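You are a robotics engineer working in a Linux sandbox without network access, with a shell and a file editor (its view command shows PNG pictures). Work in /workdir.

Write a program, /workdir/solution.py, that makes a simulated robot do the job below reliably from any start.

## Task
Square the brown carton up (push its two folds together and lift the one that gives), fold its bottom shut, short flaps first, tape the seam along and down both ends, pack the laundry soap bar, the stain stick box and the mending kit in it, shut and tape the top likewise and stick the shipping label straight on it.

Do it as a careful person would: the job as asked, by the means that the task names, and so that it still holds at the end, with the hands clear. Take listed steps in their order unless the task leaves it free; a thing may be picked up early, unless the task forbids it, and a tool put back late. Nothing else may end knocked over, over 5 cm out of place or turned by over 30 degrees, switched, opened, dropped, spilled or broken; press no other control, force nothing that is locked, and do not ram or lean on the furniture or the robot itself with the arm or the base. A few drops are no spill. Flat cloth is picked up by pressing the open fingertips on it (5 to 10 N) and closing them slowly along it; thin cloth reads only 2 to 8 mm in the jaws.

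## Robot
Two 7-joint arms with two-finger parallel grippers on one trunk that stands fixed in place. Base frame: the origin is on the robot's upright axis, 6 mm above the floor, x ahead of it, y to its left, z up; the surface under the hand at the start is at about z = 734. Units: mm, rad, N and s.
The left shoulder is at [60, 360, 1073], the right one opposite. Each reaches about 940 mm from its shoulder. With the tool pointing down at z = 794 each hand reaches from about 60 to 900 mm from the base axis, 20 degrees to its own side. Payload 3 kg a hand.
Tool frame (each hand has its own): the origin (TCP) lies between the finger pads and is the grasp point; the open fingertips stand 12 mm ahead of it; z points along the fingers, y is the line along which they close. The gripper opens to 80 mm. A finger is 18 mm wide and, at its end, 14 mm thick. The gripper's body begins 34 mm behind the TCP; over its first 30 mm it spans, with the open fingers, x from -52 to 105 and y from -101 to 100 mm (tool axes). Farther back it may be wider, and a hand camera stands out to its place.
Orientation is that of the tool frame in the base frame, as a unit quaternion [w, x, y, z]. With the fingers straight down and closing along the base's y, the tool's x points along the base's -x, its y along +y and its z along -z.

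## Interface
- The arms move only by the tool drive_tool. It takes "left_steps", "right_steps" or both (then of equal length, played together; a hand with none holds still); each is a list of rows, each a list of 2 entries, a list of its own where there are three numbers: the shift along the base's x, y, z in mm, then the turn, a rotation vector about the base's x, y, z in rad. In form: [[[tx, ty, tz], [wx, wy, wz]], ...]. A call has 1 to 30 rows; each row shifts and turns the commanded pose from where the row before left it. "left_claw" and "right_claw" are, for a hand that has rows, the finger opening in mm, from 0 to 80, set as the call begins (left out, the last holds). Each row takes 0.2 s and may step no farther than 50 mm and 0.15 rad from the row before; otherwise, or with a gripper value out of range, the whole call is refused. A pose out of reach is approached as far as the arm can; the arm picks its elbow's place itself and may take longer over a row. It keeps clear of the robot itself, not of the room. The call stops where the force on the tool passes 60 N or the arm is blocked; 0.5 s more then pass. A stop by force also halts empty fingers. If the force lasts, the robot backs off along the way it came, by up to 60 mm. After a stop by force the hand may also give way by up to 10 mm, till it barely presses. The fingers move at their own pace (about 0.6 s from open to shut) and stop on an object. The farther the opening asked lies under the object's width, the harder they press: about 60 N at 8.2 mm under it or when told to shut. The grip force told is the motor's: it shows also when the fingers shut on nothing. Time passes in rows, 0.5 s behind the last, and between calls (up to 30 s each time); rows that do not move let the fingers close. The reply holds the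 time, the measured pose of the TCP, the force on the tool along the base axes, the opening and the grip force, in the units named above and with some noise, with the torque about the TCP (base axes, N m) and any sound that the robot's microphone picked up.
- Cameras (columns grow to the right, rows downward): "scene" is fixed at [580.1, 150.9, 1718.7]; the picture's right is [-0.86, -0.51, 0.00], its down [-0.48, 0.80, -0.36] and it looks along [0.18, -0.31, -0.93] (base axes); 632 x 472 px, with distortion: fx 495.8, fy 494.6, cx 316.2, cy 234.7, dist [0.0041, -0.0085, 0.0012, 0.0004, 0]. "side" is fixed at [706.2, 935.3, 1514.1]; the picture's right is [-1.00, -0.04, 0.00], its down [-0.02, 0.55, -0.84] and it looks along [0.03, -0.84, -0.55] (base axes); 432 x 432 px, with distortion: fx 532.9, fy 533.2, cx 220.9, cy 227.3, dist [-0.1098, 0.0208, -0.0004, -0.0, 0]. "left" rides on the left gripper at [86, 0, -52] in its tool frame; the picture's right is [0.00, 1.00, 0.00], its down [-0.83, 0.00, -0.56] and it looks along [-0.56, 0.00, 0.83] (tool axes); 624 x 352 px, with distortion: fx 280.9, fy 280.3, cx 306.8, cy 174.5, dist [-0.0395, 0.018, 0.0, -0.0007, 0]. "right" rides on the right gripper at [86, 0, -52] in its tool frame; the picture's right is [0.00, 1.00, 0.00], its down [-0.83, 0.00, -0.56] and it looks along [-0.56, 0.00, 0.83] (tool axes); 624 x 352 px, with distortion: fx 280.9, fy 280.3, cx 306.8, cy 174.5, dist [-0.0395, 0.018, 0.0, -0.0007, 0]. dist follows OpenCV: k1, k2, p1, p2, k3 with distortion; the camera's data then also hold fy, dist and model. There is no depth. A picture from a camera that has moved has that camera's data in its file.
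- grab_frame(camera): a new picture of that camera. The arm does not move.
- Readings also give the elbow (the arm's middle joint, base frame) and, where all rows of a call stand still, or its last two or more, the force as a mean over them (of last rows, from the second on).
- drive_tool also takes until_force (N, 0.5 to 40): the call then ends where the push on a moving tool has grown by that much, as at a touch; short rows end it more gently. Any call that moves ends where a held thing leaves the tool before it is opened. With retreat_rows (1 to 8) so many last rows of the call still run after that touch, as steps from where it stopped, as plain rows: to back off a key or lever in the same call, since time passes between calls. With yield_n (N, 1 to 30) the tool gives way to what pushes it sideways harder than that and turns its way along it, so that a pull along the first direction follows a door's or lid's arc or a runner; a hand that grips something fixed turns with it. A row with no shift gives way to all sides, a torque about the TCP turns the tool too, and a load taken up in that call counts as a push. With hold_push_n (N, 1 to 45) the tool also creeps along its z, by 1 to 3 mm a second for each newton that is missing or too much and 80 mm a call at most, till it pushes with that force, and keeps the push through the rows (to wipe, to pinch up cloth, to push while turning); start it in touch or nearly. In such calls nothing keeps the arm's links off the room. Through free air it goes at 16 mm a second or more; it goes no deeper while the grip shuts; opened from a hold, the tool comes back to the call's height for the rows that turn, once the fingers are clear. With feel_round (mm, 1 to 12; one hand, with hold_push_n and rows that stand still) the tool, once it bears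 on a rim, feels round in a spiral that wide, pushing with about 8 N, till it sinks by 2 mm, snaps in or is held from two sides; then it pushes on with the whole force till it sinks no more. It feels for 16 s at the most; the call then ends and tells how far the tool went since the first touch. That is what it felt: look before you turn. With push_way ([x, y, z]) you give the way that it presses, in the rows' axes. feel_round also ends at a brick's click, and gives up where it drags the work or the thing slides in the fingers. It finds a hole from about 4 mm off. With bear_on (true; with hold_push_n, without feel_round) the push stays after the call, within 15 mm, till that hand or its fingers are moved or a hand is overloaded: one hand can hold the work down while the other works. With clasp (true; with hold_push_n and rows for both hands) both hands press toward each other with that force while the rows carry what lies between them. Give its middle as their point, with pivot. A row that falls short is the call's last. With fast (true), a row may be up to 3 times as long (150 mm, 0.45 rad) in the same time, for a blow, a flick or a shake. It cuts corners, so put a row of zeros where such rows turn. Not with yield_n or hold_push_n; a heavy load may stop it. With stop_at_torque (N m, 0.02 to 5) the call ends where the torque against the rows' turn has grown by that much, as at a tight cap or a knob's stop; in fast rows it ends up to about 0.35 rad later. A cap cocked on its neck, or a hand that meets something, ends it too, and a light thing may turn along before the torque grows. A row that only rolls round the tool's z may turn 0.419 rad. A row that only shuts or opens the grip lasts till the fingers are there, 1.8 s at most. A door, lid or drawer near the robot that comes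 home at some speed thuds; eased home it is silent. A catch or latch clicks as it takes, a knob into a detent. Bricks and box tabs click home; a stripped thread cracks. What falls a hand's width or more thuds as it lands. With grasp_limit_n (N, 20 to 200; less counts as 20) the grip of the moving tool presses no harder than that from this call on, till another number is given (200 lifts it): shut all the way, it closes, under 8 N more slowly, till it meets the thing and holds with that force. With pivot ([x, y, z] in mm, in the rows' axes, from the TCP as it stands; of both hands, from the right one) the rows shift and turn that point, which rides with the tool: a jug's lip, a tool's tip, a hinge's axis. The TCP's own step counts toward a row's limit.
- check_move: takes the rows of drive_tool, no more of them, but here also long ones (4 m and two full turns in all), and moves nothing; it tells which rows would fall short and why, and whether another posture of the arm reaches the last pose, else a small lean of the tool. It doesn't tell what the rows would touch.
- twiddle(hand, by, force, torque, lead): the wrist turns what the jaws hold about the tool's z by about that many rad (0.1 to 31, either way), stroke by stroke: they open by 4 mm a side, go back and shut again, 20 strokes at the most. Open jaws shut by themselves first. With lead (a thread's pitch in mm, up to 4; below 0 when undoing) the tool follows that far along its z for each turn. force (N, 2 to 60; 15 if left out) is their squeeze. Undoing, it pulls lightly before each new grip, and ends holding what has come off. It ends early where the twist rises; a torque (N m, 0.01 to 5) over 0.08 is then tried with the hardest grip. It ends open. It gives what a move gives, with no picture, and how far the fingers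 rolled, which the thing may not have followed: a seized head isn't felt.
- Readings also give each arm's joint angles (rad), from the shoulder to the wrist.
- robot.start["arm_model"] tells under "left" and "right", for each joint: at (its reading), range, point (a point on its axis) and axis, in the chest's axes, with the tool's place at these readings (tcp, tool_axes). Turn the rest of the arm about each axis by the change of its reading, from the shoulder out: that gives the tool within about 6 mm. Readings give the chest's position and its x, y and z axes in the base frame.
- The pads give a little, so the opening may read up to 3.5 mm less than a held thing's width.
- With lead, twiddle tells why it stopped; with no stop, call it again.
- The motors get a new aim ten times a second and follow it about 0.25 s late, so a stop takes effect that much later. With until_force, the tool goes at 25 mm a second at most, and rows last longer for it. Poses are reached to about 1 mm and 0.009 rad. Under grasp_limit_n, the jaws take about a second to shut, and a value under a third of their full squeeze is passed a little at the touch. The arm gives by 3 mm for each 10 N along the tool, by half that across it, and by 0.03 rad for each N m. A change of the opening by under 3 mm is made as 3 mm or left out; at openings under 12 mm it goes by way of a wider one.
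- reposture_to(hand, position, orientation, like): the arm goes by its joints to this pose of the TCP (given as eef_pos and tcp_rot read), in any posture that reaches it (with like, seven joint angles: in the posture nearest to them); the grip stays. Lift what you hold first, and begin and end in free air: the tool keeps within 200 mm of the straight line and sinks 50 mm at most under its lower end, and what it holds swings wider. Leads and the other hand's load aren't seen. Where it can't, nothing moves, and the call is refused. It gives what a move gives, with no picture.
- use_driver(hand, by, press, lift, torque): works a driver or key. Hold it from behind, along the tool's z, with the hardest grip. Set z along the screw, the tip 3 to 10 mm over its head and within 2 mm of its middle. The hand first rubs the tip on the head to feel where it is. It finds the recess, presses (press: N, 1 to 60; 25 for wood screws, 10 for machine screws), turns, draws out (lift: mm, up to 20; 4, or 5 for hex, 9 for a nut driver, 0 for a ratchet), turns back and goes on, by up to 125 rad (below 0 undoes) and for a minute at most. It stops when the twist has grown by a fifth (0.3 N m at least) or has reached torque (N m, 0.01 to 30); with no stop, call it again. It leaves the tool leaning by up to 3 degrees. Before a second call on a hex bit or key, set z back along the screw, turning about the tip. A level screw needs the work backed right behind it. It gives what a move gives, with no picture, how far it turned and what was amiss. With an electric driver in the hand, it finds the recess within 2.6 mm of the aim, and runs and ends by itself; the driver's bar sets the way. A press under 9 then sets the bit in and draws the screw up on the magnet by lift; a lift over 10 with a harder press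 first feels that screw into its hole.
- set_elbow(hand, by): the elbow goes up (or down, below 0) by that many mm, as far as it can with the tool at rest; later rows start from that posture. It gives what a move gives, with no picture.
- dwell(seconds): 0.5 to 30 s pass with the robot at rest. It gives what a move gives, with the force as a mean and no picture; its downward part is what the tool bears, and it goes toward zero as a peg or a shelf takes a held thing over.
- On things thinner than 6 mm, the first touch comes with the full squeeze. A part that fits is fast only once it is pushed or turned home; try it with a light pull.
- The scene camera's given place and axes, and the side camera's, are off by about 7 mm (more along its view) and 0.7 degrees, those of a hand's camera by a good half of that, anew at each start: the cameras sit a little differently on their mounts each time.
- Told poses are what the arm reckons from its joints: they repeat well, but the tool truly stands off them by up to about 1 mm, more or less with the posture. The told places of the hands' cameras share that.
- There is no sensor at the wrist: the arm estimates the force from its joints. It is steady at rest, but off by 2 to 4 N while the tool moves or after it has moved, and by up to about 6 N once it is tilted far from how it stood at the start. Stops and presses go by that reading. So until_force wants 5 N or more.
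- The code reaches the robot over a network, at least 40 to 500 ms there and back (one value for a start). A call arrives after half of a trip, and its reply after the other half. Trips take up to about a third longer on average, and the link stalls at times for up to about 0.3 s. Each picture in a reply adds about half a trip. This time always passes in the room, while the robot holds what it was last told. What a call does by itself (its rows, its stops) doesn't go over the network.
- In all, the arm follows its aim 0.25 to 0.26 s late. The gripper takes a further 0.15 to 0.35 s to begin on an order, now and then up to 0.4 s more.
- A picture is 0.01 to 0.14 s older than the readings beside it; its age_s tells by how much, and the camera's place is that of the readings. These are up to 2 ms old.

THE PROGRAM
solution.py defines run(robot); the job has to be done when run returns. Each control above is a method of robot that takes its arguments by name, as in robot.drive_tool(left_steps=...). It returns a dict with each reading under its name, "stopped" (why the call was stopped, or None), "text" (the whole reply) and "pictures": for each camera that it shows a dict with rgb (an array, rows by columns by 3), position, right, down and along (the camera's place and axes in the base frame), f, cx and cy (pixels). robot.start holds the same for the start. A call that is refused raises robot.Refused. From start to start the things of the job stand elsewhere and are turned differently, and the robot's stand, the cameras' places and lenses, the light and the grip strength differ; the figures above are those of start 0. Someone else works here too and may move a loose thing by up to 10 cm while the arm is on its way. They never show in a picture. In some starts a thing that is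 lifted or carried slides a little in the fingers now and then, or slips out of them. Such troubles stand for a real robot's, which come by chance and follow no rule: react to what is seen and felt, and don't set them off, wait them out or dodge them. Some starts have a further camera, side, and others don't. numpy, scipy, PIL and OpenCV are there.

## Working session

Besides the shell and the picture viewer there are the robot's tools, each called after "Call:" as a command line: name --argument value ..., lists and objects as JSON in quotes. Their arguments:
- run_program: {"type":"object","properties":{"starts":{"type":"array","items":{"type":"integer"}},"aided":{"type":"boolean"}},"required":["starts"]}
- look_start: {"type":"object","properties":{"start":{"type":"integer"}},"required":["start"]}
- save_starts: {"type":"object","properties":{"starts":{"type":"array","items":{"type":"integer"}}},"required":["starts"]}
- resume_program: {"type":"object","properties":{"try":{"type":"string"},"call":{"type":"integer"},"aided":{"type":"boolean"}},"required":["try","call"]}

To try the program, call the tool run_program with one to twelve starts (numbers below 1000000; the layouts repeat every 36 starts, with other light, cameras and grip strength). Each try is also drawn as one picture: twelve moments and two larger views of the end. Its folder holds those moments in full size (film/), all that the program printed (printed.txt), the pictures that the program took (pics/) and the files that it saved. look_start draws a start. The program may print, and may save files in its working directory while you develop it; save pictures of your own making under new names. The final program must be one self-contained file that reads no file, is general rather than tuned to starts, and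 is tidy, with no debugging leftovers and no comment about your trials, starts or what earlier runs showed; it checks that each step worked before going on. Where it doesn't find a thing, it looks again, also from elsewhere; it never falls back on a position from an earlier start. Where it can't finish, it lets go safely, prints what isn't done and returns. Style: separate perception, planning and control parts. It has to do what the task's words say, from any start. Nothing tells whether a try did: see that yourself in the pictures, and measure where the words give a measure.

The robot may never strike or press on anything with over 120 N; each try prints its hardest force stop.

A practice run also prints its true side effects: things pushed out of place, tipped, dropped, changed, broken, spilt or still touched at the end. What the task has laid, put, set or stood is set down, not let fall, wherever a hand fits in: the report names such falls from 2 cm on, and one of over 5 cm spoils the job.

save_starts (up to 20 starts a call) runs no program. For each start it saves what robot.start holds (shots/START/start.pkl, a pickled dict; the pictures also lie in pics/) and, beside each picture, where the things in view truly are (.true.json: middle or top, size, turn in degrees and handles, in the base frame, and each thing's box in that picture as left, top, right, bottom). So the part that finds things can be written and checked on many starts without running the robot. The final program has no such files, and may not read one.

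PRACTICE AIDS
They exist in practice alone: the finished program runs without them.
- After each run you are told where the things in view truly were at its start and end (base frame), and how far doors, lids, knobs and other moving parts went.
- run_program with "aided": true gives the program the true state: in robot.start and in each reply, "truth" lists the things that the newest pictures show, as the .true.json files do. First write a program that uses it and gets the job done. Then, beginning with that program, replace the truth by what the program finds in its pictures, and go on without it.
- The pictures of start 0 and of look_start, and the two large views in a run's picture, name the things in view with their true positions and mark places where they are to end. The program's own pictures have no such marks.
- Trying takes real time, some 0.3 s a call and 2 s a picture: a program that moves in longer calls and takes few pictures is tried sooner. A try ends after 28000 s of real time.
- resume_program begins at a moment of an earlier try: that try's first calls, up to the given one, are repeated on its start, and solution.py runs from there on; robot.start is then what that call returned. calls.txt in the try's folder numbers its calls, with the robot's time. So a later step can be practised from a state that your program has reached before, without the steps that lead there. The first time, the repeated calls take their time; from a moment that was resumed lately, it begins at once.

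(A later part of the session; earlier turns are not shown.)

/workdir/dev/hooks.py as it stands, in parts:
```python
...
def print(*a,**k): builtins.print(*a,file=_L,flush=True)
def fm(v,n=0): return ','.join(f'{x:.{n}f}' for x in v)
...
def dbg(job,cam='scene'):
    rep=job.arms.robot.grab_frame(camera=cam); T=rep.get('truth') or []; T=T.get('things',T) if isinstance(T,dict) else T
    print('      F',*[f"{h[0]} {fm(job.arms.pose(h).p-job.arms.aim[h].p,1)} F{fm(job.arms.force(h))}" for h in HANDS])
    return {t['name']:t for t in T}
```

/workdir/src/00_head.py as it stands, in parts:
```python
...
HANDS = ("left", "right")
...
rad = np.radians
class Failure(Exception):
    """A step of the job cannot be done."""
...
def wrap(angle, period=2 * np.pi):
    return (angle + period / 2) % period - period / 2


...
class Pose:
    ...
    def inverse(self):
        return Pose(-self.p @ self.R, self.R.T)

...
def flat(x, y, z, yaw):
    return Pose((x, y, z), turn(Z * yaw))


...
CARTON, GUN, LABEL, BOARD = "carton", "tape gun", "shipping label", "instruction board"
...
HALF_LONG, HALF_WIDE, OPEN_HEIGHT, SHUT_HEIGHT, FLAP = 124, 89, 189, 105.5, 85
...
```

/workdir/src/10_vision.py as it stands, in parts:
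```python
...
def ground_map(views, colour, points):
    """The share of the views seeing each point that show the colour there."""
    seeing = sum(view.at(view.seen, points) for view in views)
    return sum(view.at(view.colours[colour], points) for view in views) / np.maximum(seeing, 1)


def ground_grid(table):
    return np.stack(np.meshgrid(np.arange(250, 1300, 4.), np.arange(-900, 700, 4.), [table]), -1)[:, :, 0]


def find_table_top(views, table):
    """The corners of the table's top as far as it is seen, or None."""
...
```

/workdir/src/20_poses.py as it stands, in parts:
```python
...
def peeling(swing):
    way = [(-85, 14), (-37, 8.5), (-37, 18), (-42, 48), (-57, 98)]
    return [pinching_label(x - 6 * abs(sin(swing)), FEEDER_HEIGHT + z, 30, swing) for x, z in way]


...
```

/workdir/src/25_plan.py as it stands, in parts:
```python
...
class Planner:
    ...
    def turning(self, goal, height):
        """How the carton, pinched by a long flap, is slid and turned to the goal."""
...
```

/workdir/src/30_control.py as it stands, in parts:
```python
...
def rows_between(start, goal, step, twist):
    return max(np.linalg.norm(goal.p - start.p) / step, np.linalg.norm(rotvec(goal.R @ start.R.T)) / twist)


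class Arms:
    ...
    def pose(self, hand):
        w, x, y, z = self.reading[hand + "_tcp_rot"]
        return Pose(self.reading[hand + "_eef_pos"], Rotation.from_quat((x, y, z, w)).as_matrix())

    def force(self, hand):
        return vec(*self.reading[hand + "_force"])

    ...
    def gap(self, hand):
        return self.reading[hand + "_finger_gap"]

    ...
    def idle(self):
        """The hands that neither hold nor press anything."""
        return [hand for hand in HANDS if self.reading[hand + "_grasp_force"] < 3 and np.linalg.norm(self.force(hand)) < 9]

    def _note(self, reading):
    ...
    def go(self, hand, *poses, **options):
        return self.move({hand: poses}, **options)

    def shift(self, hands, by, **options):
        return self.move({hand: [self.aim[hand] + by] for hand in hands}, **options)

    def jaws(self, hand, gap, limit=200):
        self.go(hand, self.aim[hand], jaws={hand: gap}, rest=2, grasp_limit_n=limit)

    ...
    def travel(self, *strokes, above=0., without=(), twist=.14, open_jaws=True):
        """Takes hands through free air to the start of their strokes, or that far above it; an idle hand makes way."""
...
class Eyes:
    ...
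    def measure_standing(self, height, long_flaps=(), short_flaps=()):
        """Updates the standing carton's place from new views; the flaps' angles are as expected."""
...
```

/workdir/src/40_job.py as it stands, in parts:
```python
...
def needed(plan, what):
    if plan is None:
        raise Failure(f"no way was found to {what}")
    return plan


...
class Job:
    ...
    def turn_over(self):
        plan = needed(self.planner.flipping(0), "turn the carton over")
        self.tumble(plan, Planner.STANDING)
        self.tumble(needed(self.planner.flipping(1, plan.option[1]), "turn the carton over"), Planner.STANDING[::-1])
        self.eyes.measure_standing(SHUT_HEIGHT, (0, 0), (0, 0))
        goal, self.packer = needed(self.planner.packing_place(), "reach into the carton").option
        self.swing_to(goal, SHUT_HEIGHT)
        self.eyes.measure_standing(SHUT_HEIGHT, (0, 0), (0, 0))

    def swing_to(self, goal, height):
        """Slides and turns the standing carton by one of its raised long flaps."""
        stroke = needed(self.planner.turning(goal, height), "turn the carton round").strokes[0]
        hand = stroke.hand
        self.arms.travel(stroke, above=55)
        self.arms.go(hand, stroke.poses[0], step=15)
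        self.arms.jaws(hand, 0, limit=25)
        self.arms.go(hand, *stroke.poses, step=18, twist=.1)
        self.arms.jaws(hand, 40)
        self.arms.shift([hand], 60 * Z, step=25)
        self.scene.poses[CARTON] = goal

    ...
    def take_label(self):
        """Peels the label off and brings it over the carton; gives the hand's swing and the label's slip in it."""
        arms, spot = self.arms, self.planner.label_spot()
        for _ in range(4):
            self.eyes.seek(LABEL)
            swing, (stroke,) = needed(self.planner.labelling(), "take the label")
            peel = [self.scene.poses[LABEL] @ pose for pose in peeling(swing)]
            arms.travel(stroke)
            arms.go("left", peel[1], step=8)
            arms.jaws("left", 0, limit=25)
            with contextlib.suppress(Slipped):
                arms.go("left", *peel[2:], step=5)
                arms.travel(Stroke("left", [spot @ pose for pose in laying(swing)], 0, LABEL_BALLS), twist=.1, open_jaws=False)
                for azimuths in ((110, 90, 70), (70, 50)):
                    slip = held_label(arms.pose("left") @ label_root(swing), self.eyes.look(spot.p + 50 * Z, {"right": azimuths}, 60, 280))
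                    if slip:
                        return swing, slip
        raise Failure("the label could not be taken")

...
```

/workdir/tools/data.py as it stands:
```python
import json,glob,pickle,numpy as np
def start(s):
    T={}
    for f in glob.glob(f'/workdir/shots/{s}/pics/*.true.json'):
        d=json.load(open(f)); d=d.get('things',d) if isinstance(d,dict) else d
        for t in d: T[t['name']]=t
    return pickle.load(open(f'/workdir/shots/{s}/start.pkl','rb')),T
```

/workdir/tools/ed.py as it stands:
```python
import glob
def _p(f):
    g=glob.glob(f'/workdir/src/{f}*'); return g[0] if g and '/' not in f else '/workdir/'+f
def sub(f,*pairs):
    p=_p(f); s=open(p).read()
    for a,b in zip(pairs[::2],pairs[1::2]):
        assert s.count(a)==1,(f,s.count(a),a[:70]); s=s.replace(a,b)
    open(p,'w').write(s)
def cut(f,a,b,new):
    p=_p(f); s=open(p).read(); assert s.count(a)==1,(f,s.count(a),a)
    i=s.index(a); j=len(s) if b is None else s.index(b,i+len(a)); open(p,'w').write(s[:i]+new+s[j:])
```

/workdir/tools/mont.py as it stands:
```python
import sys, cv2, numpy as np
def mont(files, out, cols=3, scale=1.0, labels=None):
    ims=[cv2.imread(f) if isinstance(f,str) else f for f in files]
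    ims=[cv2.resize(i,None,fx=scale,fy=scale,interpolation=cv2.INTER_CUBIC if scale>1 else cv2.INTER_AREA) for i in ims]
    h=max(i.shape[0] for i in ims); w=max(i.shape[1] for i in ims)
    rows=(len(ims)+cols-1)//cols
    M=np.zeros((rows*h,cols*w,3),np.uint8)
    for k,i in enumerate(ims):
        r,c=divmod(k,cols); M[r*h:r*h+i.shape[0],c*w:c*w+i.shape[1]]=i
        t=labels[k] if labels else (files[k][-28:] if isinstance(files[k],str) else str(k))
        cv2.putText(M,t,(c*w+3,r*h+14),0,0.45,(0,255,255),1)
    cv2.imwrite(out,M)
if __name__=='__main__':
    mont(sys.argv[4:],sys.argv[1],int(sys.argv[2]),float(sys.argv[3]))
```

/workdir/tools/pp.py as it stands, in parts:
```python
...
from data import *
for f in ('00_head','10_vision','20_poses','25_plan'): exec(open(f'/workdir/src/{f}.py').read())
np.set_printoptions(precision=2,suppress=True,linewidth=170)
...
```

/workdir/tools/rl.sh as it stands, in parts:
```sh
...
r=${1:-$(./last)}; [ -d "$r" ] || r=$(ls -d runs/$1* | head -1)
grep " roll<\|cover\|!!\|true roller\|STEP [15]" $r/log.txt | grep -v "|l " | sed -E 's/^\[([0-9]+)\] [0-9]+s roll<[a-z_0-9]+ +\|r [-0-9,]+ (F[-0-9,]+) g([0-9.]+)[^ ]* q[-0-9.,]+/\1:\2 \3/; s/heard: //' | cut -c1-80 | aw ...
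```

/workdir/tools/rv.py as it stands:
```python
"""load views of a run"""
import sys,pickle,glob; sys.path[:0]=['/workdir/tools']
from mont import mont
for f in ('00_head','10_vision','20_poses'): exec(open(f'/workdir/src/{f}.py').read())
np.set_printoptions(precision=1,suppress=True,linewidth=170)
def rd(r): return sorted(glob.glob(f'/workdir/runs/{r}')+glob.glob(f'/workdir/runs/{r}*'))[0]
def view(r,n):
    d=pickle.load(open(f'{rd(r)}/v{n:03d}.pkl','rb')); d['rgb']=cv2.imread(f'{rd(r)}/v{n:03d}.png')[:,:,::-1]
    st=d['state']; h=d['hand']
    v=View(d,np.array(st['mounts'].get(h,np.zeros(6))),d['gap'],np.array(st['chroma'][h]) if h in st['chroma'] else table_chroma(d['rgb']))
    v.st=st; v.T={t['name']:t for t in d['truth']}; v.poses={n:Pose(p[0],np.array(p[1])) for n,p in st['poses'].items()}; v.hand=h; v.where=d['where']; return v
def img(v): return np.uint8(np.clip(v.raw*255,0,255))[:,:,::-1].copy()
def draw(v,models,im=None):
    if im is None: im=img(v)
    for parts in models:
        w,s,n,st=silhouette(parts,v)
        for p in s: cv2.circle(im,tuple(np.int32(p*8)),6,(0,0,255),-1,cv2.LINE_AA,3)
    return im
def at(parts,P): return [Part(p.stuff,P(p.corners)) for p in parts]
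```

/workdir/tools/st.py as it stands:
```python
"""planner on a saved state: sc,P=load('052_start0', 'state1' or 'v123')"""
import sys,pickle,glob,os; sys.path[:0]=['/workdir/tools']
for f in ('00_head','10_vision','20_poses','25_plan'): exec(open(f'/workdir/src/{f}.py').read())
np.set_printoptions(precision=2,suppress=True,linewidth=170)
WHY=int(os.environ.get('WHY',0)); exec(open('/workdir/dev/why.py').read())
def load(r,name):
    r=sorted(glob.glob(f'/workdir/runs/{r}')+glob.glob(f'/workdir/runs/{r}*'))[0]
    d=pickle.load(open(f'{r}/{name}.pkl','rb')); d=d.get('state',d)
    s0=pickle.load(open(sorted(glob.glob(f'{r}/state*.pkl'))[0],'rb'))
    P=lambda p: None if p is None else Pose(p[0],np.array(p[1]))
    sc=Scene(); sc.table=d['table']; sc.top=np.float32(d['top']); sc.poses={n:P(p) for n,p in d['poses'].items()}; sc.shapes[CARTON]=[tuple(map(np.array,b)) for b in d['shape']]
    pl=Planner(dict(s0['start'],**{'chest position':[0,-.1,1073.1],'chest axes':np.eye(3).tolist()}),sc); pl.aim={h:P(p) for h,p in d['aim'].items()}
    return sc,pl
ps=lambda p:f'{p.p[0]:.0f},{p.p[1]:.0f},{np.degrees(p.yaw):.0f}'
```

```bash
cd /workdir; ./py - <<'E'
from ed import *
sub('20_poses','way = [(-85, 14), (-37, 8.5),','way = [(-85, 10), (-56, 4), (-37, 8.5),')
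sub('40_job','''arms.go("left", peel[1], step=8)''','''arms.go("left", *peel[1:3], step=8)''','''*peel[2:], step=5''','''*peel[3:], step=5''')
sub('30_control','''        return [hand for hand in HANDS if self.reading[hand + "_grasp_force"] < 3 and np.linalg.norm(self.force(hand)) < 9]''','''        return [hand for hand in HANDS
                if self.gap(hand) > 3 and self.reading[hand + "_grasp_force"] < 3 and np.linalg.norm(self.force(hand)) < 9]''')
E
sed -n '/STEP 4/,$p' runs/072_start17/log.txt | sed -E 's/ (soap|stick|kit|label|feede):[^ ]+//g' | cut -c1-250 | head -24; sed -n 495,524p src/25_plan.py; ls runs/072_start17 runs/072_start17/film | tr '\n' ' '
```

```text
=== STEP 4 fold the bottom's long flaps call 119 real 340s cpu 29s
     taping_place -> 684.4,-192.9,-10.0 5s
[120] 355s _cross<travel  |l 381,459,1079 F1,-0,-0 g79.5 q-0.1,-0.7,-0.2,2.7,-0.1,1.1,-0.2 |r 475,-386,1060 F2,-0,1 g50.2 q0.3,-0.4,-0.3,2.5,-0.2,1.0,-1.5
[121] 356s travel<swing_to  |l 381,459,1079 F1,-0,-0 g79.5 q-0.1,-0.7,-0.2,2.7,-0.1,1.1,-0.2 |r 475,-386,1060 F2,-0,1 g50.2 q0.3,-0.4,-0.3,2.5,-0.2,1.0,-1.5
[122] 358s swing_to<fold_long_flaps  |r 475,-386,1006 F1,0,0 g50.2 q0.3,-0.3,-0.4,2.6,-0.1,0.9,-1.5
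[123] 361s jaws<swing_to  |r 475,-386,1005 F0,0,0 g3.3/20.4 q0.3,-0.3,-0.4,2.6,-0.1,0.9,-1.5
[124] 368s swing_to<fold_long_flaps  |r 627,-350,1015 F0,-5,5 g13.2/13.0 q0.4,0.1,-0.4,2.1,0.0,0.9,-3.0 stopped in row 27 (right hand): the held thing left the tool; the commanded pose is now the measured one
  !! Slipped stopped in row 27 (right hand): the held thing left the tool; the commanded pose is now th
FAILED step 4 call 124: Slipped stopped in row 27 (right hand): the held thing left the tool; the commanded pose is now the measured one
  File "solution.py", line 2092, in fold_long_flaps
    self.swing_to(needed(self.planner.taping_place(height), "tape the carton").option, height)
    ~~~~~~~~~~~~~^^^^^^^^^^^^^^^^^^^^^^^^^^^^^^^^^^^^^^^^^^^^^^^^^^^^^^^^^^^^^^^^^^^^^^^^^^^^^
  File "solution.py", line 2060, in swing_to
    self.arms.go(hand, *stroke.poses, step=18, twist=.1)
    ~~~~~~~~~~~~^^^^^^^^^^^^^^^^^^^^^^^^^^^^^^^^^^^^^^^^
  File "solution.py", line 1607, in go
    return self.move({hand: poses}, **options)
           ~~~~~~~~~^^^^^^^^^^^^^^^^^^^^^^^^^^
  File "solution.py", line 1590, in move
    raise Slipped(reason)
<run_path>.Slipped: stopped in row 27 (right hand): the held thing left the tool; the commanded pose is now the measured one

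AIM {'left': (array([ 381.3,  459.1, 1079.4]), array([-0.13, -0.69, -0.15,  2.68, -0.1 ,  1.15, -0.2 ])), 'right': (array([ 626.8, -350.2, 1014.9]), array([ 0.38,  0.12, -0.37,  2.08,  0.03,  0.95, -2.95]))}
    def turning(self, goal, height):
        """How the carton, pinched by a long flap, is slid and turned to the goal."""
        start, obstacles = self.scene.poses[CARTON], self.scene.obstacles(CARTON)
        nearer = wrap(goal.yaw - start.yaw, np.pi)

        def way_of(via, angle):
            turned = [flat(*via.p, start.yaw + part * angle) for part in np.linspace(0, 1, 9)]
            return [start] + turned + [Pose(goal.p, turned[-1].R)]

        def strokes_of(option):
            way, hand, side, facing = option
            return [Stroke(hand, [pose @ pinching_flap(side, facing, height) for pose in way], 50)]

        def cost_of(way):
            detour = np.linalg.norm(way[1].p - start.p) + np.linalg.norm(way[1].p - goal.p)
            return detour / 400 + shortfall(60 - max(self.scene.overhang(pose, self.STANDING) for pose in way[1::2]), 60)

        for angle in (nearer, nearer - np.copysign(np.pi, nearer)):
            ways = [way_of(via, angle) for via in self._places([0], (100, 140), 20)]
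            plan = self.choose(ways, lambda way: [self._footprint(*way[1:-1])], obstacles, cost_of)
            for hand in ("right", "left") if plan else ():
                pinch = self.choose(itertools.product([plan.option], [hand], (1, -1), (1, -1)), strokes_of, obstacles)
                if pinch:
                    return pinch
        return None

    # How a good is gripped: from which end, at what lean of the hand, and with how much play in the jaws.
    GRIPS = {name: [(end, lean, play) for lean in leans for end in (0, np.pi) for play in (20, 12)]
             for name, leans in ((SOAP, (12, 4, -4)), (STICK, (12,)), (KIT, (12, 4)))}

runs/072_start17: calls.txt film film.png log.txt pics printed.txt solution.py state0.pkl state1.pkl state2.pkl state3.pkl state4.pkl v003.pkl v003.png v004.pkl v004.png v007.pkl v007.png v008.pkl v008.png v011.pkl v011.png v012.pkl v012.png v030.pkl v030.png v033.pkl v033.png v045.pkl v045.png v048.pkl v048.png v060.pkl v060.png v063.pkl v063.png v066.pkl v066.png v067.pkl v067.png v083.pkl v083.png v084.pkl v084.png v094.pkl v094.png v095.pkl v095.png v106.pkl v106.png v107.pkl v107.png v118.pkl v118.png v119.pkl v119.png  runs/072_start17/film: 00_0s.png 01_24s.png 02_46s.png 03_68s.png 04_89s.png 05_113s.png 06_131s.png 07_156s.png 08_206s.png 09_263s.png 10_316s.png 11_368s.png 
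```

View /workdir/runs/072_start17/film.png

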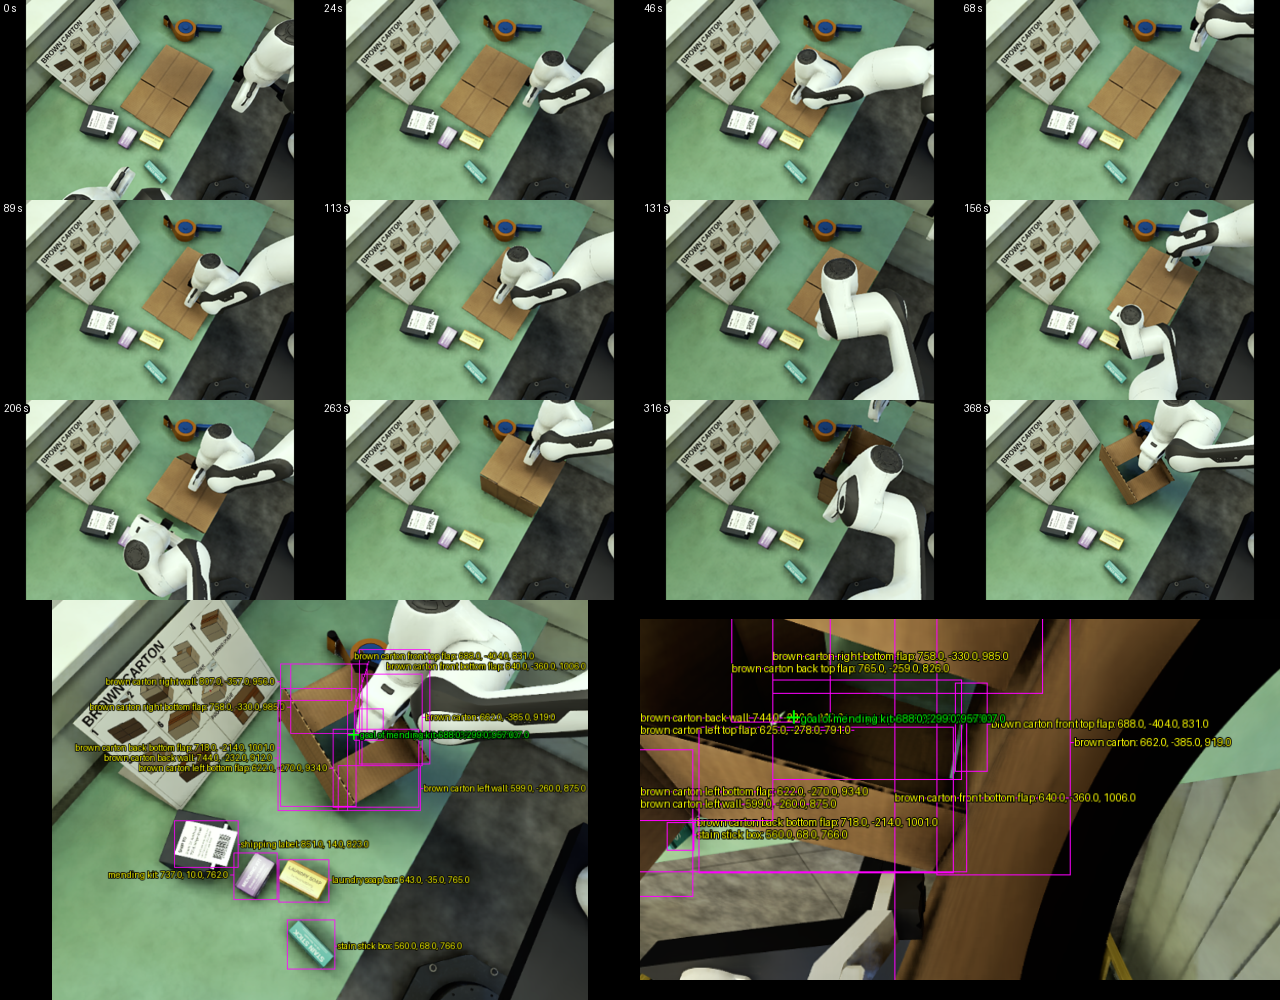

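```bash
cd /workdir; cat > dev/x7.py <<'E'

def _sw(self, goal, height):
        goal=flat(684.4,-192.9,goal.p[2],rad(-10))
        stroke = needed(self.planner.turning(goal, height), "turn the carton round").strokes[0]
        hand = stroke.hand
        self.arms.travel(stroke, above=55)
        self.arms.go(hand, stroke.poses[0], step=15)
        self.arms.jaws(hand, 0, limit=25)
        for p in stroke.poses:
            self.arms.go(hand, p, step=18, twist=.1); T=dbg(self)
            print('   ',*[f"{n.split()[2]}:{fm(t['centre'])}" for n,t in T.items() if 'top flap' in n])
        raise Failure('end')
Job.swing_to=_sw
E
./build from=072_start17:4 last=4 extra=dev/x7.py; ./py -c "
from st import *
sc,P=load('072_start17','state4'); print(sc.top, {k:(v.p,np.degrees(v.yaw)) for k,v in sc.poses.items()})"
```

```text
resume 072_start17 call 119
[[[1206.  100.]]

 [[1114.  424.]]

 [[ 674.  464.]]

 [[ 462.  464.]]

 [[ 458.   16.]]

 [[ 454. -580.]]

 [[ 454. -824.]]

 [[ 458. -828.]]

 [[ 470. -836.]]

 [[ 526. -872.]]

 [[ 570. -900.]]

 [[ 814. -900.]]

 [[1170. -684.]]

 [[1194. -648.]]

 [[1206.   68.]]] {'carton': (array([ 561.83, -387.71,  748.43]), np.float64(89.68192719992098)), 'instruction board': (array([ 979.87, -260.  ,  748.43]), np.float64(0.3396943173125359)), 'tape gun': (array([ 769.54, -638.52,  748.43]), np.float64(28.627836559751223)), 'shipping label': (array([858.99,  16.75, 748.43]), np.float64(17.387256928891606)), 'stain stick box': (array([559.22,  67.59, 748.43]), np.float64(-11.441341671775627)), 'laundry soap bar': (array([642.34, -34.56, 748.43]), np.float64(4.42163368708933)), 'mending kit': (array([736.13,  11.33, 748.43]), np.float64(91.08458998687253))}
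```

Call:
resume_program --try "072_start17" --call 119 --aided true

```text
start 17: the program ran to its end; ended at 385 s after 26 calls; force stops 0; side effects: parcel front bottom is still touched; picture: runs/086_start17/film.png
truly, at the start (base frame, mm): brown carton middle [715.0, -206.0, 750.0], turned -91.0 degrees; laundry soap bar middle [643.0, -35.0, 765.0], turned -176.0 degrees; brown carton inside top [671.0, -205.0, 837.0], turned -91.0 degrees; stain stick box middle [560.0, 68.0, 766.0], turned -13.0 degrees; mending kit middle [737.0, 10.0, 762.0], turned -88.0 degrees; shipping label middle [851.0, 14.0, 823.0], turned -72.0 degrees; brown carton back bottom flap middle [618.0, -374.0, 760.0], turned to 0.0 degrees (shut 90.0, open 0.0); brown carton front bottom flap middle [622.0, -204.0, 750.0], turned to 0.0 degrees (shut 90.0, open 0.0); brown carton left bottom flap middle [626.0, -169.0, 757.0], turned to 0.0 degrees (shut 90.0, open 0.0); brown carton right bottom flap middle [621.0, -409.0, 753.0], turned to -0.0 degrees (shut 90.0, open 0.0); label feeder middle [876.0, 22.0, 786.0], turned -72.0 degrees; brown carton back wall middle [711.0, -376.0, 760.0], turned to 178.0 degrees (shut 90.0, open 0.0); brown carton left wall middle [716.0, -171.0, 757.0], turned to 2.0 degrees (shut 90.0, open 0.0); brown carton right wall middle [711.0, -411.0, 753.0], turned to 2.0 degrees (shut 90.0, open 0.0)
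truly, at the end (base frame, mm): brown carton middle [673.0, -280.0, 889.0], turned -10.0 degrees; laundry soap bar middle [643.0, -35.0, 765.0], turned -176.0 degrees; brown carton inside top [688.0, -193.0, 931.0], turned -10.0 degrees; stain stick box middle [560.0, 68.0, 766.0], turned -13.0 degrees; mending kit middle [737.0, 10.0, 762.0], turned -88.0 degrees; shipping label middle [851.0, 14.0, 823.0], turned -72.0 degrees; brown carton front bottom flap middle [673.0, -278.0, 983.0], turned to -1.3 degrees (shut 90.0, open 0.0); brown carton right bottom flap middle [762.0, -208.0, 932.0], turned to 90.8 degrees (shut 90.0, open 0.0); brown carton left bottom flap middle [607.0, -178.0, 933.0], turned to 89.6 degrees (shut 90.0, open 0.0); brown carton back bottom flap middle [696.0, -106.0, 978.0], turned to 0.4 degrees (shut 90.0, open 0.0); brown carton left wall middle [564.0, -173.0, 886.0], turned to 92.0 degrees (shut 90.0, open 0.0); brown carton right wall middle [804.0, -214.0, 886.0], turned to 92.0 degrees (shut 90.0, open 0.0); brown carton back wall middle [696.0, -108.0, 884.0], turned to 88.0 degrees (shut 90.0, open 0.0); brown carton front top flap middle [672.0, -285.0, 795.0], turned to -3.2 degrees (shut 90.0, open 0.0); brown carton left top flap middle [565.0, -176.0, 796.0], turned to 1.2 degrees (shut 90.0, open 0.0); brown carton back top flap middle [695.0, -115.0, 791.0], turned to 6.4 degrees (shut 90.0, open 0.0)
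truly, parts that move: brown carton back bottom flap turns from 90 (shut) to 0 (open) degrees: 0 at the start, 0 to 0.4 on the way, 0.4 at the end; brown carton front bottom flap turns from 90 (shut) to 0 (open) degrees: 0 at the start, -1.4 to 7.6 on the way, -1.3 at the end; brown carton left bottom flap turns from 90 (shut) to 0 (open) degrees: 0 at the start, 0 to 149.5 on the way, 89.6 at the end; brown carton right bottom flap turns from 90 (shut) to 0 (open) degrees: -0 at the start, -0.1 to 151.4 on the way, 90.8 at the end; brown carton back wall turns from 90 (shut) to 0 (open) degrees: 178 at the start, 45 to 178 on the way, 88 at the end; brown carton left wall turns from 90 (shut) to 0 (open) degrees: 2 at the start, 2 to 135 on the way, 92 at the end; brown carton right wall turns from 90 (shut) to 0 (open) degrees: 2 at the start, 2 to 135 on the way, 92 at the end; brown carton back top flap turns from 90 (shut) to 0 (open) degrees: 0 at the start, 0 to 6.4 on the way, 6.4 at the end
FAILED step 4 call 145: Failure end sim 384s real 65s
```

```bash
cd /workdir; sed -E 's/ (soap|stick|kit|label|feede):[^ ]+//g; s/ q[-0-9.,]+//g' $(./last)/log.txt | grep -v "^      F" | cut -c1-170 | head -48
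```

```text
=== STEP 4 fold the bottom's long flaps call 119 real 0s cpu 1s
     taping_place -> 684.4,-192.9,-10.0 5s
[120] 355s _cross<travel  |l 382,458,1079 F0,0,0 g79.5 |r 475,-386,1061 F2,-0,1 g50.2
[121] 357s travel<_sw  |l 381,459,1079 F1,-1,-0 g79.5 |r 475,-386,1061 F2,-0,1 g50.2
[122] 359s _sw<fold_long_flaps  |r 475,-386,1005 F1,1,0 g50.2
[123] 363s jaws<_sw  |r 475,-386,1005 F1,1,-0 g3.3/20.6
[124] 364s _sw<fold_long_flaps  |r 475,-386,1005 F1,1,0 g3.3/20.9
[125] dbg<_sw PIC scene carto:475,-387,885/-90/t90 lb=90 rb=91 bw=90 lw=90 rw=90
    front:476,-387,791 left:563,-266,795 right:561,-510,795
[126] 367s _sw<fold_long_flaps  |r 536,-286,1018 F-6,-7,26 g5.3/22.2
[127] dbg<_sw PIC scene carto:526,-314,904/-90/t91 fb=8 lb=90 rb=91 ft=-16 lt=2 bw=92 lw=88 rw=88
    front:514,-333,814 left:612,-218,790 right:613,-455,842
[128] 369s _sw<fold_long_flaps  |r 536,-302,1013 F-6,-3,15 g5.9/21.0
[129] dbg<_sw PIC scene carto:533,-323,897/-87/t90 fb=4 lb=90 rb=91 ft=-17 lt=2 bw=92 lw=88 rw=88
    front:520,-337,806 left:614,-217,790 right:625,-456,827
[130] 372s _sw<fold_long_flaps  |r 540,-315,1005 F-1,1,-1 g3.3/18.2
[131] dbg<_sw PIC scene carto:541,-320,888/-70/t91 lb=90 rb=91 ft=-3 bw=89 lw=91 rw=91
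    front:537,-322,795 left:579,-176,796 right:662,-404,797
[132] 373s _sw<fold_long_flaps  |r 546,-330,1005 F-1,2,1 g3.3/17.9
[133] dbg<_sw PIC scene carto:548,-334,888/-60/t91 lb=90 rb=91 ft=-3 bw=92 lw=88 rw=88
    front:544,-337,795 left:563,-189,796 right:683,-400,797
[134] 375s _sw<fold_long_flaps  |r 555,-342,1006 F-1,1,-2 g3.3/17.5
[135] dbg<_sw PIC scene carto:557,-346,889/-50/t91 lb=90 rb=91 ft=-3 bw=92 lw=88 rw=88
    front:553,-349,795 left:547,-202,796 right:702,-389,797
[136] 376s _sw<fold_long_flaps  |r 566,-353,1006 F1,0,-2 g3.3/18.0
[137] dbg<_sw PIC scene carto:568,-357,889/-40/t91 lb=90 rb=91 ft=-3 bw=92 lw=88 rw=88
    front:566,-361,795 left:534,-216,796 right:719,-374,797
[138] 378s _sw<fold_long_flaps  |r 578,-362,1006 F0,1,-4 g3.3/17.6
[139] dbg<_sw PIC scene carto:581,-365,889/-30/t91 lb=90 rb=91 ft=-3 bw=92 lw=88 rw=88
    front:579,-369,795 left:522,-233,796 right:732,-355,797
[140] 380s _sw<fold_long_flaps  |r 592,-368,1005 F-0,-0,-0 g3.3/17.7
[141] dbg<_sw PIC scene carto:596,-371,888/-20/t91 lb=90 rb=91 ft=-3 bw=92 lw=88 rw=88
    front:594,-375,795 left:515,-250,796 right:742,-335,797
[142] 382s _sw<fold_long_flaps  |r 607,-372,1005 F-1,-0,-2 g3.3/17.8
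[143] dbg<_sw PIC scene carto:611,-374,888/-10/t91 lb=90 rb=91 ft=-3 bw=92 lw=88 rw=88
    front:610,-378,795 left:510,-270,796 right:749,-312,797
[144] 384s _sw<fold_long_flaps  |r 669,-278,1006 F-1,-1,-4 g3.3/18.4
[145] dbg<_sw PIC scene carto:673,-280,889/-10/t92 lb=90 rb=91 ft=-3 bw=88 lw=92 rw=92
    front:672,-285,795 left:565,-176,796 right:804,-217,796
  !! Failure end
FAILED step 4 call 145: Failure end
  File "solution.py", line 2557, in run
    print(f'=== STEP {k} {steps[k][0]} call {spy.n} real {time.time()-t0:.0f}s cpu {time.process_time():.0f}s'); steps[k][1]()
                                                                                                                 ~~~~~~~~~~~^^
  File "solution.py", line 1913, in <lambda>
    ("fold the bottom's long flaps", lambda: self.fold_long_flaps(OPEN_HEIGHT)),
                                             ~~~~~~~~~~~~~~~~~~~~^^^^^^^^^^^^^
  File "solution.py", line 2114, in fold_long_flaps
```

```bash
cd /workdir; ./py - <<'E'
from ed import *
s=open('src/40_job.py').read()
a=s.index('    def swing_to('); b=s.index('    # Flaps')
s=s[:a]+'''    def swing_to(self, goal, height, short_flaps=()):
        """Slides and turns the standing carton by a raised long flap, lifted a little lest the carton trip."""
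        arms = self.arms
        for _ in range(4):
            stroke, = needed(self.planner.turning(goal, height), "turn the carton round").strokes
            hand, pinch = stroke.hand, stroke.poses[0].inverse() @ self.carton
            arms.travel(stroke, above=55)
            arms.go(hand, stroke.poses[0], step=15)
            arms.jaws(hand, 0, limit=25)
            with contextlib.suppress(Slipped):
                arms.go(hand, *[pose + 5 * Z for pose in stroke.poses], stroke.poses[-1], step=18, twist=.1)
            arms.jaws(hand, 40)
            reached = arms.pose(hand) @ pinch
            arms.shift([hand], 60 * Z, step=25)
            self.scene.poses[CARTON] = flat(*reached.p[:2], goal.p[2], goal.yaw + wrap(reached.yaw - goal.yaw, np.pi))
            self.eyes.measure_standing(height, (0, 0), short_flaps)
            if rows_between(self.carton, goal, 25, .15) < 1:
                return
        raise Failure("the carton does not follow the hand")

'''+s[b:]
open('src/40_job.py','w').write(s)
sub('40_job','''        self.swing_to(goal, SHUT_HEIGHT)
        self.eyes.measure_standing(SHUT_HEIGHT, (0, 0), (0, 0))
''','''        self.swing_to(goal, SHUT_HEIGHT, (0, 0))
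''','''"tape the carton").option, height)
        self.eyes.measure_standing(height, (0, 0))
''','''"tape the carton").option, height)
''')
E
sed -E 's/ (soap|stick|kit|label|feede):[^ ]+//g; s/ q[-0-9.,]+//g' runs/072_start23/log.txt | cut -c1-150 | sed -n 14,32p; sed -n 354,372p src/10_vision.py; sed -n 58,69p src/10_vision.py; sed -n 50,83p src/25_plan.py; ./py tools/mont.py /tmp/m.png 3 .66 runs/072_start23/v*.png
```

```text
     calibrate -> 722.1,-29.4,1.3 
     find tape gun -> 870.7,-400.8,-10.1 
     find shipping label -> None 
     find stain stick box -> 726.7,283.7,25.7 
     find laundry soap bar -> None 
     find mending kit -> 769.6,173.7,73.4 
[13] 24s _cross<travel  |l 522,210,798 F0,-2,3 g14.2 |r 379,-601,1081 F0,1,-0 g80.0
[14] 25s travel<_touch_table  |l 523,210,798 F-1,-2,2 g14.2 |r 380,-600,1081 F-0,-0,-1 g80.0
[15] 26s _touch_table<survey  |l 522,210,776 F-1,-1,-0 g14.2
[16] 30s _touch_table<survey  |l 522,210,740 F1,-1,1 g14.2
  !! Failure the table was not felt
FAILED step 0 call 16: Failure the table was not felt
  File "solution.py", line 2503, in run
    print(f'=== STEP {k} {steps[k][0]} call {spy.n} real {time.time()-t0:.0f}s cpu {time.process_time():.0f}s'); steps[k][1]()
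                                                                                                                 ~~~~~~~~~~~^^
  File "solution.py", line 1757, in survey
    scene.table = self._touch_table(views)
                  ~~~~~~~~~~~~~~~~~^^^^^^^
  File "solution.py", line 2486, in wrapped
def ground_map(views, colour, points):
    """The share of the views seeing each point that show the colour there."""
    seeing = sum(view.at(view.seen, points) for view in views)
    return sum(view.at(view.colours[colour], points) for view in views) / np.maximum(seeing, 1)


def ground_grid(table):
    return np.stack(np.meshgrid(np.arange(250, 1300, 4.), np.arange(-900, 700, 4.), [table]), -1)[:, :, 0]


def find_table_top(views, table):
    """The corners of the table's top as far as it is seen, or None."""
    grid = ground_grid(table)
    top = cv2.morphologyEx(np.uint8(ground_map(views, "lit table", grid) > .3), cv2.MORPH_OPEN, np.ones((9, 9)))
    _, patches, stats, _ = cv2.connectedComponentsWithStats(top)
    large = (stats[:, cv2.CC_STAT_AREA] > 2500)[patches] & (top > 0)
    return cv2.boxPoints(cv2.minAreaRect(np.float32(grid[large][:, :2]))) if large.any() else None


    def _classify(self):
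        hue, saturation, value = cv2.split(cv2.cvtColor(self.rgb, cv2.COLOR_RGB2HSV))
        found = {name: (hue >= low) & (hue < high) & (saturation > least) & (value > .07)
                 for name, (low, high, least) in HUES.items()}
        level = np.median(value[found["table"]]) if found["table"].any() else .6
        found["lit table"] = found["table"] & (value > .55 * level)
        found["dark"] = ~found["table"] & (value < .35 * level)
        found["pale"] = (saturation < .33) & (value > np.where(found["table"], 1.35, .9) * level)
        white = (saturation < .22) & (value > np.where(found["table"], 1.3, .95) * level)
        found["white"] = cv2.morphologyEx(white.astype(np.uint8), cv2.MORPH_CLOSE, np.ones((3, 3))) > 0
        return {name: mask & self.seen for name, mask in found.items()}

class Scene:
    """What is known of the table and the things on it."""

    def __init__(self):
        self.table = 740.
        self.top = None
        self.poses = {}
        self.shapes = {name: [(size * (-.5, -.5, 0), size * (.5, .5, 1))] for name, size in GOODS.items()}
        self.shapes[CARTON] = [((-HALF_TUBE, RIGHT_FOLD, 0), (HALF_TUBE, LEFT_FOLD, 14))]
        self.shapes[GUN] = [((-153, -30, 0), (0, -6, 47)), (GUN_HUB * (1, 1, 0), GUN_HUB, 54), ((50, -63, 0), (154, -18, 58))]
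        self.shapes[LABEL] = [((-33, -60, 0), (85, 60, FEEDER_HEIGHT)), ((-57, -38, 70), (0, 38, 77))]

    def set_carton(self, pose, size):
        self.poses[CARTON] = pose
        self.shapes[CARTON] = [(np.multiply(size, (-.5, -.5, 0)), np.multiply(size, (.5, .5, 1)))]

    def obstacles(self, *without):
        boxes = [Box(pose, *shape) for name, pose in self.poses.items() if name not in without + (BOARD,)
                 for shape in self.shapes[name]]
        if BOARD in self.poses:
            boxes.append(Box(self.poses[BOARD] @ Pose(0 * X, turn(Y * rad(23))), (0, -240, -50), (150, 240, 310)))
        return boxes

    def in_the_open(self, point):
        """Whether a point lies over the table, and not at or behind the board."""
        x, y, _ = self.poses[BOARD].local(point) if BOARD in self.poses else -X
        return self.overhang(Pose(point), (0, 0)) < 40 and (x < 0 or abs(y) > 300)

    def overhang(self, pose, size):
        """How far a corner of that footprint reaches over the table's edge; below 0 where none does."""
        corners = pose(block((-size[0] / 2, size[0] / 2), (-size[1] / 2, size[1] / 2), [0]))
        return -min(cv2.pointPolygonTest(self.top, (x, y), True) for x, y, _ in corners)
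```

View /tmp/m.png

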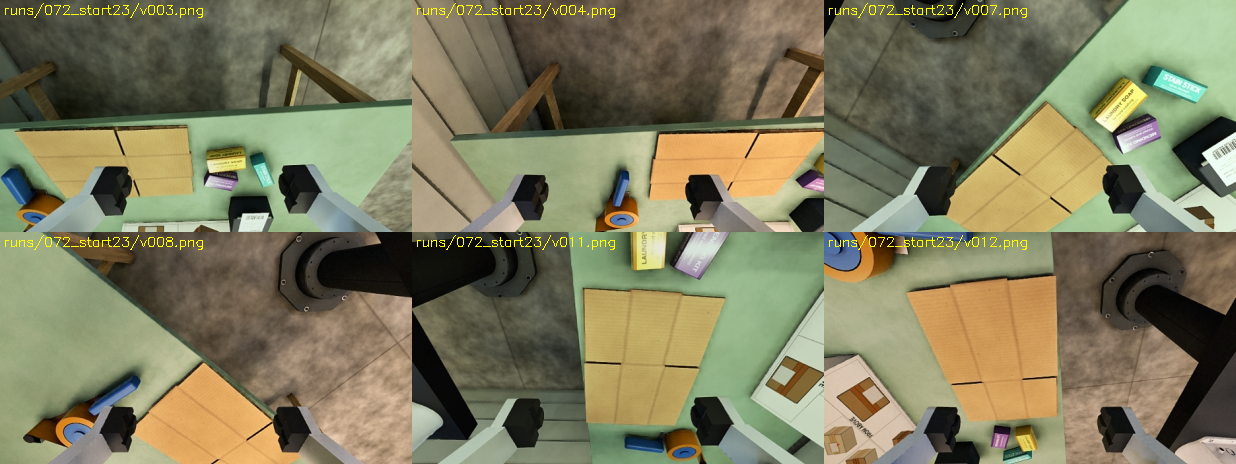

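```bash
cd /workdir; sed -E 's/ q[-0-9.,]+//g' runs/072_start23/log.txt | cut -c1-230 | sed -n 2,13p | grep -v "cross\|travel"; sed -n 440,452p src/10_vision.py; sed -n 184,224p src/10_vision.py; sed -n 286,319p src/10_vision.py; sed -n 5,33p src/10_vision.py;  sed -n 70,80p src/10_vision.py; cat tools/pv.py | head -50
```

```text
[3] snap<survey PIC left carto:722,-30,749/-89 soap:685,180,764/99 stick:727,282,765/25 kit:770,171,761/-107 label:902,270,822/-90 lw=2
[4] snap<survey PIC right carto:722,-30,749/-89 soap:685,180,764/99 stick:727,282,765/25 kit:770,171,761/-107 label:902,270,822/-90 lw=2
[7] snap<survey PIC left carto:722,-30,749/-89 soap:685,180,764/99 stick:727,282,765/25 kit:770,171,761/-107 label:902,270,822/-90 bw=178 lw=2 rw=2
[8] snap<survey PIC right carto:722,-30,749/-89 soap:685,180,764/99 stick:727,282,765/25 kit:770,171,761/-107 label:902,270,822/-90 bw=178 lw=2 rw=2
[11] snap<survey PIC left carto:722,-30,749/-89 soap:685,180,764/99 stick:727,282,765/25 kit:770,171,761/-107 label:902,270,822/-90 bw=178 lw=2 rw=2
[12] snap<survey PIC right carto:722,-30,749/-89 soap:685,180,764/99 stick:727,282,765/25 kit:770,171,761/-107 label:902,270,822/-90 bw=178 lw=2 rw=2
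def calibrate(views, mounts, carton, table, height_doubt):
    """Fits the cameras' mounts, in place, so that all views agree on the flat carton; gives its pose."""
    def model(values):
        for mount, error in zip(mounts, values[4:].reshape(-1, 6)):
            mount[:] = error
        return placed(PARTS[CARTON], values, values[3])

    spreads = np.r_[15, 15, .1, height_doubt, np.tile((3, 3, 4, .006, .006, .006), len(mounts))]
    values = fit(model, np.r_[carton.p[:2], carton.yaw, table, np.zeros(6 * len(mounts))], spreads, views, (16, 9, 5, 3)).values
    model(values)
    return flat(values[0], values[1], values[3], values[2])


def find_edges(view, spots, normals, stuffs, reach):
    """Where the stuff ends along each normal, and whether it does so within reach pixels."""
    offsets = np.arange(-reach - 3.5, reach + 4)
    lines = spots[:, None] + offsets[:, None] * normals[:, None]
    profiles = np.zeros(lines.shape[:2])
    for stuff in set(stuffs):
        profiles[stuffs == stuff] = sample(view.evidence(stuff), lines[stuffs == stuff])
    drops = np.lib.stride_tricks.sliding_window_view(profiles, 8, 1) @ vec(1, 1, 1, 1, -1, -1, -1, -1) / 4
    places = np.arange(-reach, reach + 1)
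    best = np.argmax(drops - .2 * np.abs(places) / reach, 1)
    rough = spots + places[best, None] * normals
    colours = sample(view.raw, rough[:, None] + np.linspace(-2.5, 2.5, 21)[:, None] * normals[:, None])
    change = colours[:, :1] - colours[:, -1:]
    inside = np.sum((colours - colours[:, -1:]) * change, 2) / (np.sum(change ** 2, 2) + 1e-6)
    fine = 5.25 * (np.clip(inside, 0, 1).mean(1) - .5)
    return rough + fine[:, None] * normals, drops[np.arange(len(best)), best] > .7


def fit(model, values, spreads, views, reaches=(9, 5, 3)):
    """Fits the model's outline to the edges seen; spreads say how well the values are known."""
    prior = values = np.array(values, float)
    for reach in reaches:
        matches, total = [], 0
        for view in views:
            weights, spots, normals, stuffs = silhouette(model(values), view)
            total += len(spots)
            if len(spots):
                edges, found = find_edges(view, spots, normals, stuffs, reach)
                matches.append((view, weights[found], edges[found], normals[found]))

        def misfit(scaled):
            corners = np.vstack([part.corners for part in model(prior + scaled * spreads)])
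            gaps = [np.sum((view.project(w @ corners) - e) * n, 1) for view, w, e, n in matches]
            return np.concatenate([scaled] + [np.sign(gap) * np.sqrt(np.log1p(gap ** 2)) for gap in gaps])

        solved = least_squares(misfit, (values - prior) / spreads, max_nfev=25)
        values = prior + solved.x * spreads
    close = int(np.sum(np.abs(solved.fun[len(values):]) < 1.2))
    return Fit(values, close / max(total, 1), close)


def locate(parts, guesses, views, table, step=8., least=.45):
    """The pose on the table at which the parts match the views, or None."""
    def model(values):
        return placed(parts, values, table)

    if not len(guesses):
        return None
    size = np.ptp(np.vstack([part.corners for part in parts]), axis=0).max()
    rough = search(model, guesses, (step, step, 2 * step / size), views)
    found = fit(model, rough, vec(15, 15, .2), views)
    if found.support < least or found.count < 14 or filled(model(found.values), views) < .25:
        return None
    return flat(found.values[0], found.values[1], table, found.values[2])


def guesses_at(points, anchor, yaws):
    """Poses at which a thing's point anchor lies at one of the points."""
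    return [(*(point - turn(Z * yaw) @ anchor)[:2], yaw) for point in points for yaw in rad(yaws)]


def find_flat_carton(views, table):
    middles = [point for view in views for point in view.blobs("brown", table + 10, 2)]
    guesses = guesses_at(middles, Y * (LEFT_FOLD + RIGHT_FOLD) / 2, np.arange(-45, 46, 15))
    return locate(flat_carton_parts(), guesses, views, table, 20.)


# How a thing is looked for: its colours with their heights, the point of it that shows them, and its possible turns.
CLUES = {SOAP: ({"yellow": 20}, 0 * X, range(0, 180, 20)),
         STICK: ({"teal": 20}, 0 * X, range(0, 180, 20)),
         KIT: ({"purple": 20}, 0 * X, range(0, 180, 20)),
         GUN: ({"blue": GUN_HUB[2]}, GUN_HUB, range(-180, 180, 6)),
         LABEL: ({"white": FEEDER_HEIGHT, "dark": 45}, 0 * X, range(-60, 61, 15))}



TABLE_CHROMA = vec(-.11, -.25)
# For each colour, its range of hues and its least saturation.
HUES = {"table": (68, 146, .09), "brown": (8, 42, .30), "amber": (36, 42, .6), "yellow": (42, 64, .33),
        "green": (136, 152, .48), "teal": (152, 197, .25), "blue": (198, 245, .28), "purple": (255, 330, .15)}
EVIDENCE = {
    "anything": (1, {}),
    "card": (-.6, {"table": -1, "yellow": .3, "brown": 1}),
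    "blue": (-1, {"blue": 1}),
    "roll": (-.3, {"table": -1, "brown": 1, "blue": .3}),
    "label": (-1, {"white": 1}),
    "feeder": (.3, {"table": -1, "brown": -1, "yellow": -1, "dark": 1}),
    SOAP: (-.4, {"table": -1, "pale": .5, "brown": -.05, "amber": .7, "purple": -1, "teal": -1, "yellow": 1}),
    STICK: (-.2, {"table": -1, "pale": .5, "brown": -1, "yellow": -1, "purple": -1, "green": 1, "teal": 1}),
    KIT: (-.2, {"table": -1, "pale": .5, "brown": -1, "yellow": -1, "teal": -1, "purple": 1}),
}

Part = namedtuple("Part", "stuff corners")
Fit = namedtuple("Fit", "values support count")


def table_chroma(rgb):
    """The logarithms of the table's red and blue over its green, which tell the colour cast; or None."""
    small = cv2.resize(rgb, None, fx=.25, fy=.25, interpolation=cv2.INTER_AREA).reshape(-1, 3) / 255 + .02
    chroma = np.log(small[:, [0, 2]] / small[:, 1:2])
    green = (chroma.sum(1) < -.15) & (chroma[:, 0] < .03) & (small[:, 1] > .2) & (small[:, 1] < .98)
    return np.median(chroma[green], 0) if green.mean() > .08 else None


    def evidence(self, stuff):
        """For each pixel, from -1 to 1, how much it looks like that stuff."""
        if stuff not in self._evidence:
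            other, weights = EVIDENCE[stuff]
            image = np.float32(other) * self.seen
            for colour, weight in weights.items():
                image[self.colours[colour]] = weight
            self._evidence[stuff] = image
        return self._evidence[stuff]

    @property
import sys,time; sys.path[:0]=['/workdir/tools']
from data import *; from mont import mont
for f in ('00_head','10_vision'): exec(open(f'/workdir/src/{f}.py').read())
np.set_printoptions(precision=1,suppress=True,linewidth=170)
def draw(v,models,im=None):
    if im is None: im=np.uint8(np.clip(v.raw*255,0,255))[:,:,::-1].copy()
    for parts in models:
        w,s,n,st=silhouette(parts,v)
        for p in s: cv2.circle(im,tuple(np.int32(p*8)),6,(0,0,255),-1,cv2.LINE_AA,3)
    return im
def at(parts,P): return [Part(p.stuff,P(p.corners)) for p in parts]
def err(P,t,off=0,per=np.pi):
    if P is None: return '  None  '
    if t is None: return f'({P.p[0]:.0f},{P.p[1]:.0f},{np.degrees(P.yaw):.0f})'
    return f"{P.p[0]-t['centre'][0]:+.0f},{P.p[1]-t['centre'][1]:+.0f},{np.degrees(wrap(P.yaw-rad(t['yaw']+off),per)):+.0f}"
if __name__=='__main__':
  ims=[]
  for s in map(int,sys.argv[1:]):
    st,T=start(s); z=T['brown carton']['centre'][2]-2; t0=time.time()
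    V=[View(st['pictures'][h],np.zeros(6),80) for h in HANDS]
    c=find_flat_carton(V,z); g={n:find_good(n,V,z) for n in GOODS}; G=find_gun(V,z); L=find_label(V,z); E,B=find_bounds(V,z)
    print(s,'C',err(c,T['brown carton'],90),*[n[:2]+' '+err(g[n],T[n]) for n in g],'G',err(G,T.get('blue tape gun')),'L',err(L,T['shipping label'],90),'E',err(E,None),'B',err(B,None),f'{time.time()-t0:.0f}s')
    M=[at(p,P) for p,P in [(flat_carton_parts(),c),(GUN_PARTS,G),(FEEDER_PARTS,L)]+[(good_parts(n),g[n]) for n in g]+[([Part('x',block((0,2),(-210,210),[0]))],P) for P in(E,B)] if P]
    ims+=[draw(v,M) for v in V]
  mont(ims[:8],'/workdir/v/a.png',2,1)
```

```bash
cd /workdir; cat > tools/gm.py <<'E'
"""gm.py runs -> table outlines from the survey views"""
from rv import *
import sys
ims=[]
for r in sys.argv[1:]:
    ns=sorted(int(f[-7:-4]) for f in glob.glob(f'/workdir/runs/{r}/v*.png'))[:6]
    V=[view(r,n) for n in ns]; z=V[0].T['brown carton']['centre'][2]-2
    g=ground_grid(z); m=ground_map(V,'lit table',g); top=find_table_top(V,z)
    im=cv2.cvtColor(np.uint8(m*255),cv2.COLOR_GRAY2BGR)
    cv2.polylines(im,[np.int32((top-(250,-900))/4)],True,(0,0,255)); cv2.putText(im,r[4:],(2,12),0,.45,(0,255,255),1); ims.append(im)
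    c=V[0].T['brown carton']['centre']; print(r,np.int32(top).tolist(),'edge to carton',round(cv2.pointPolygonTest(top,(c[0],c[1]-85),True)))
while len(ims)%6: ims.append(0*ims[0])
cv2.imwrite('/tmp/m.png',cv2.resize(np.vstack([np.hstack(ims[k:k+6]) for k in range(0,len(ims),6)]),None,fx=.8,fy=.8))
E
./py tools/gm.py 072_start{23,1,3,14,15,16,17,18,19,20,21,25}
```

```text
072_start23 [[188, 604], [458, -881], [1389, -712], [1119, 773]] edge to carton 397Traceback (most recent call last):
  File "/workdir/tools/gm.py", line 7, in <module>
    V=[view(r,n) for n in ns]; z=V[0].T['brown carton']['centre'][2]-2
                                 ~~~~~~^^^^^^^^^^^^^^^^
KeyError: 'brown carton'
```

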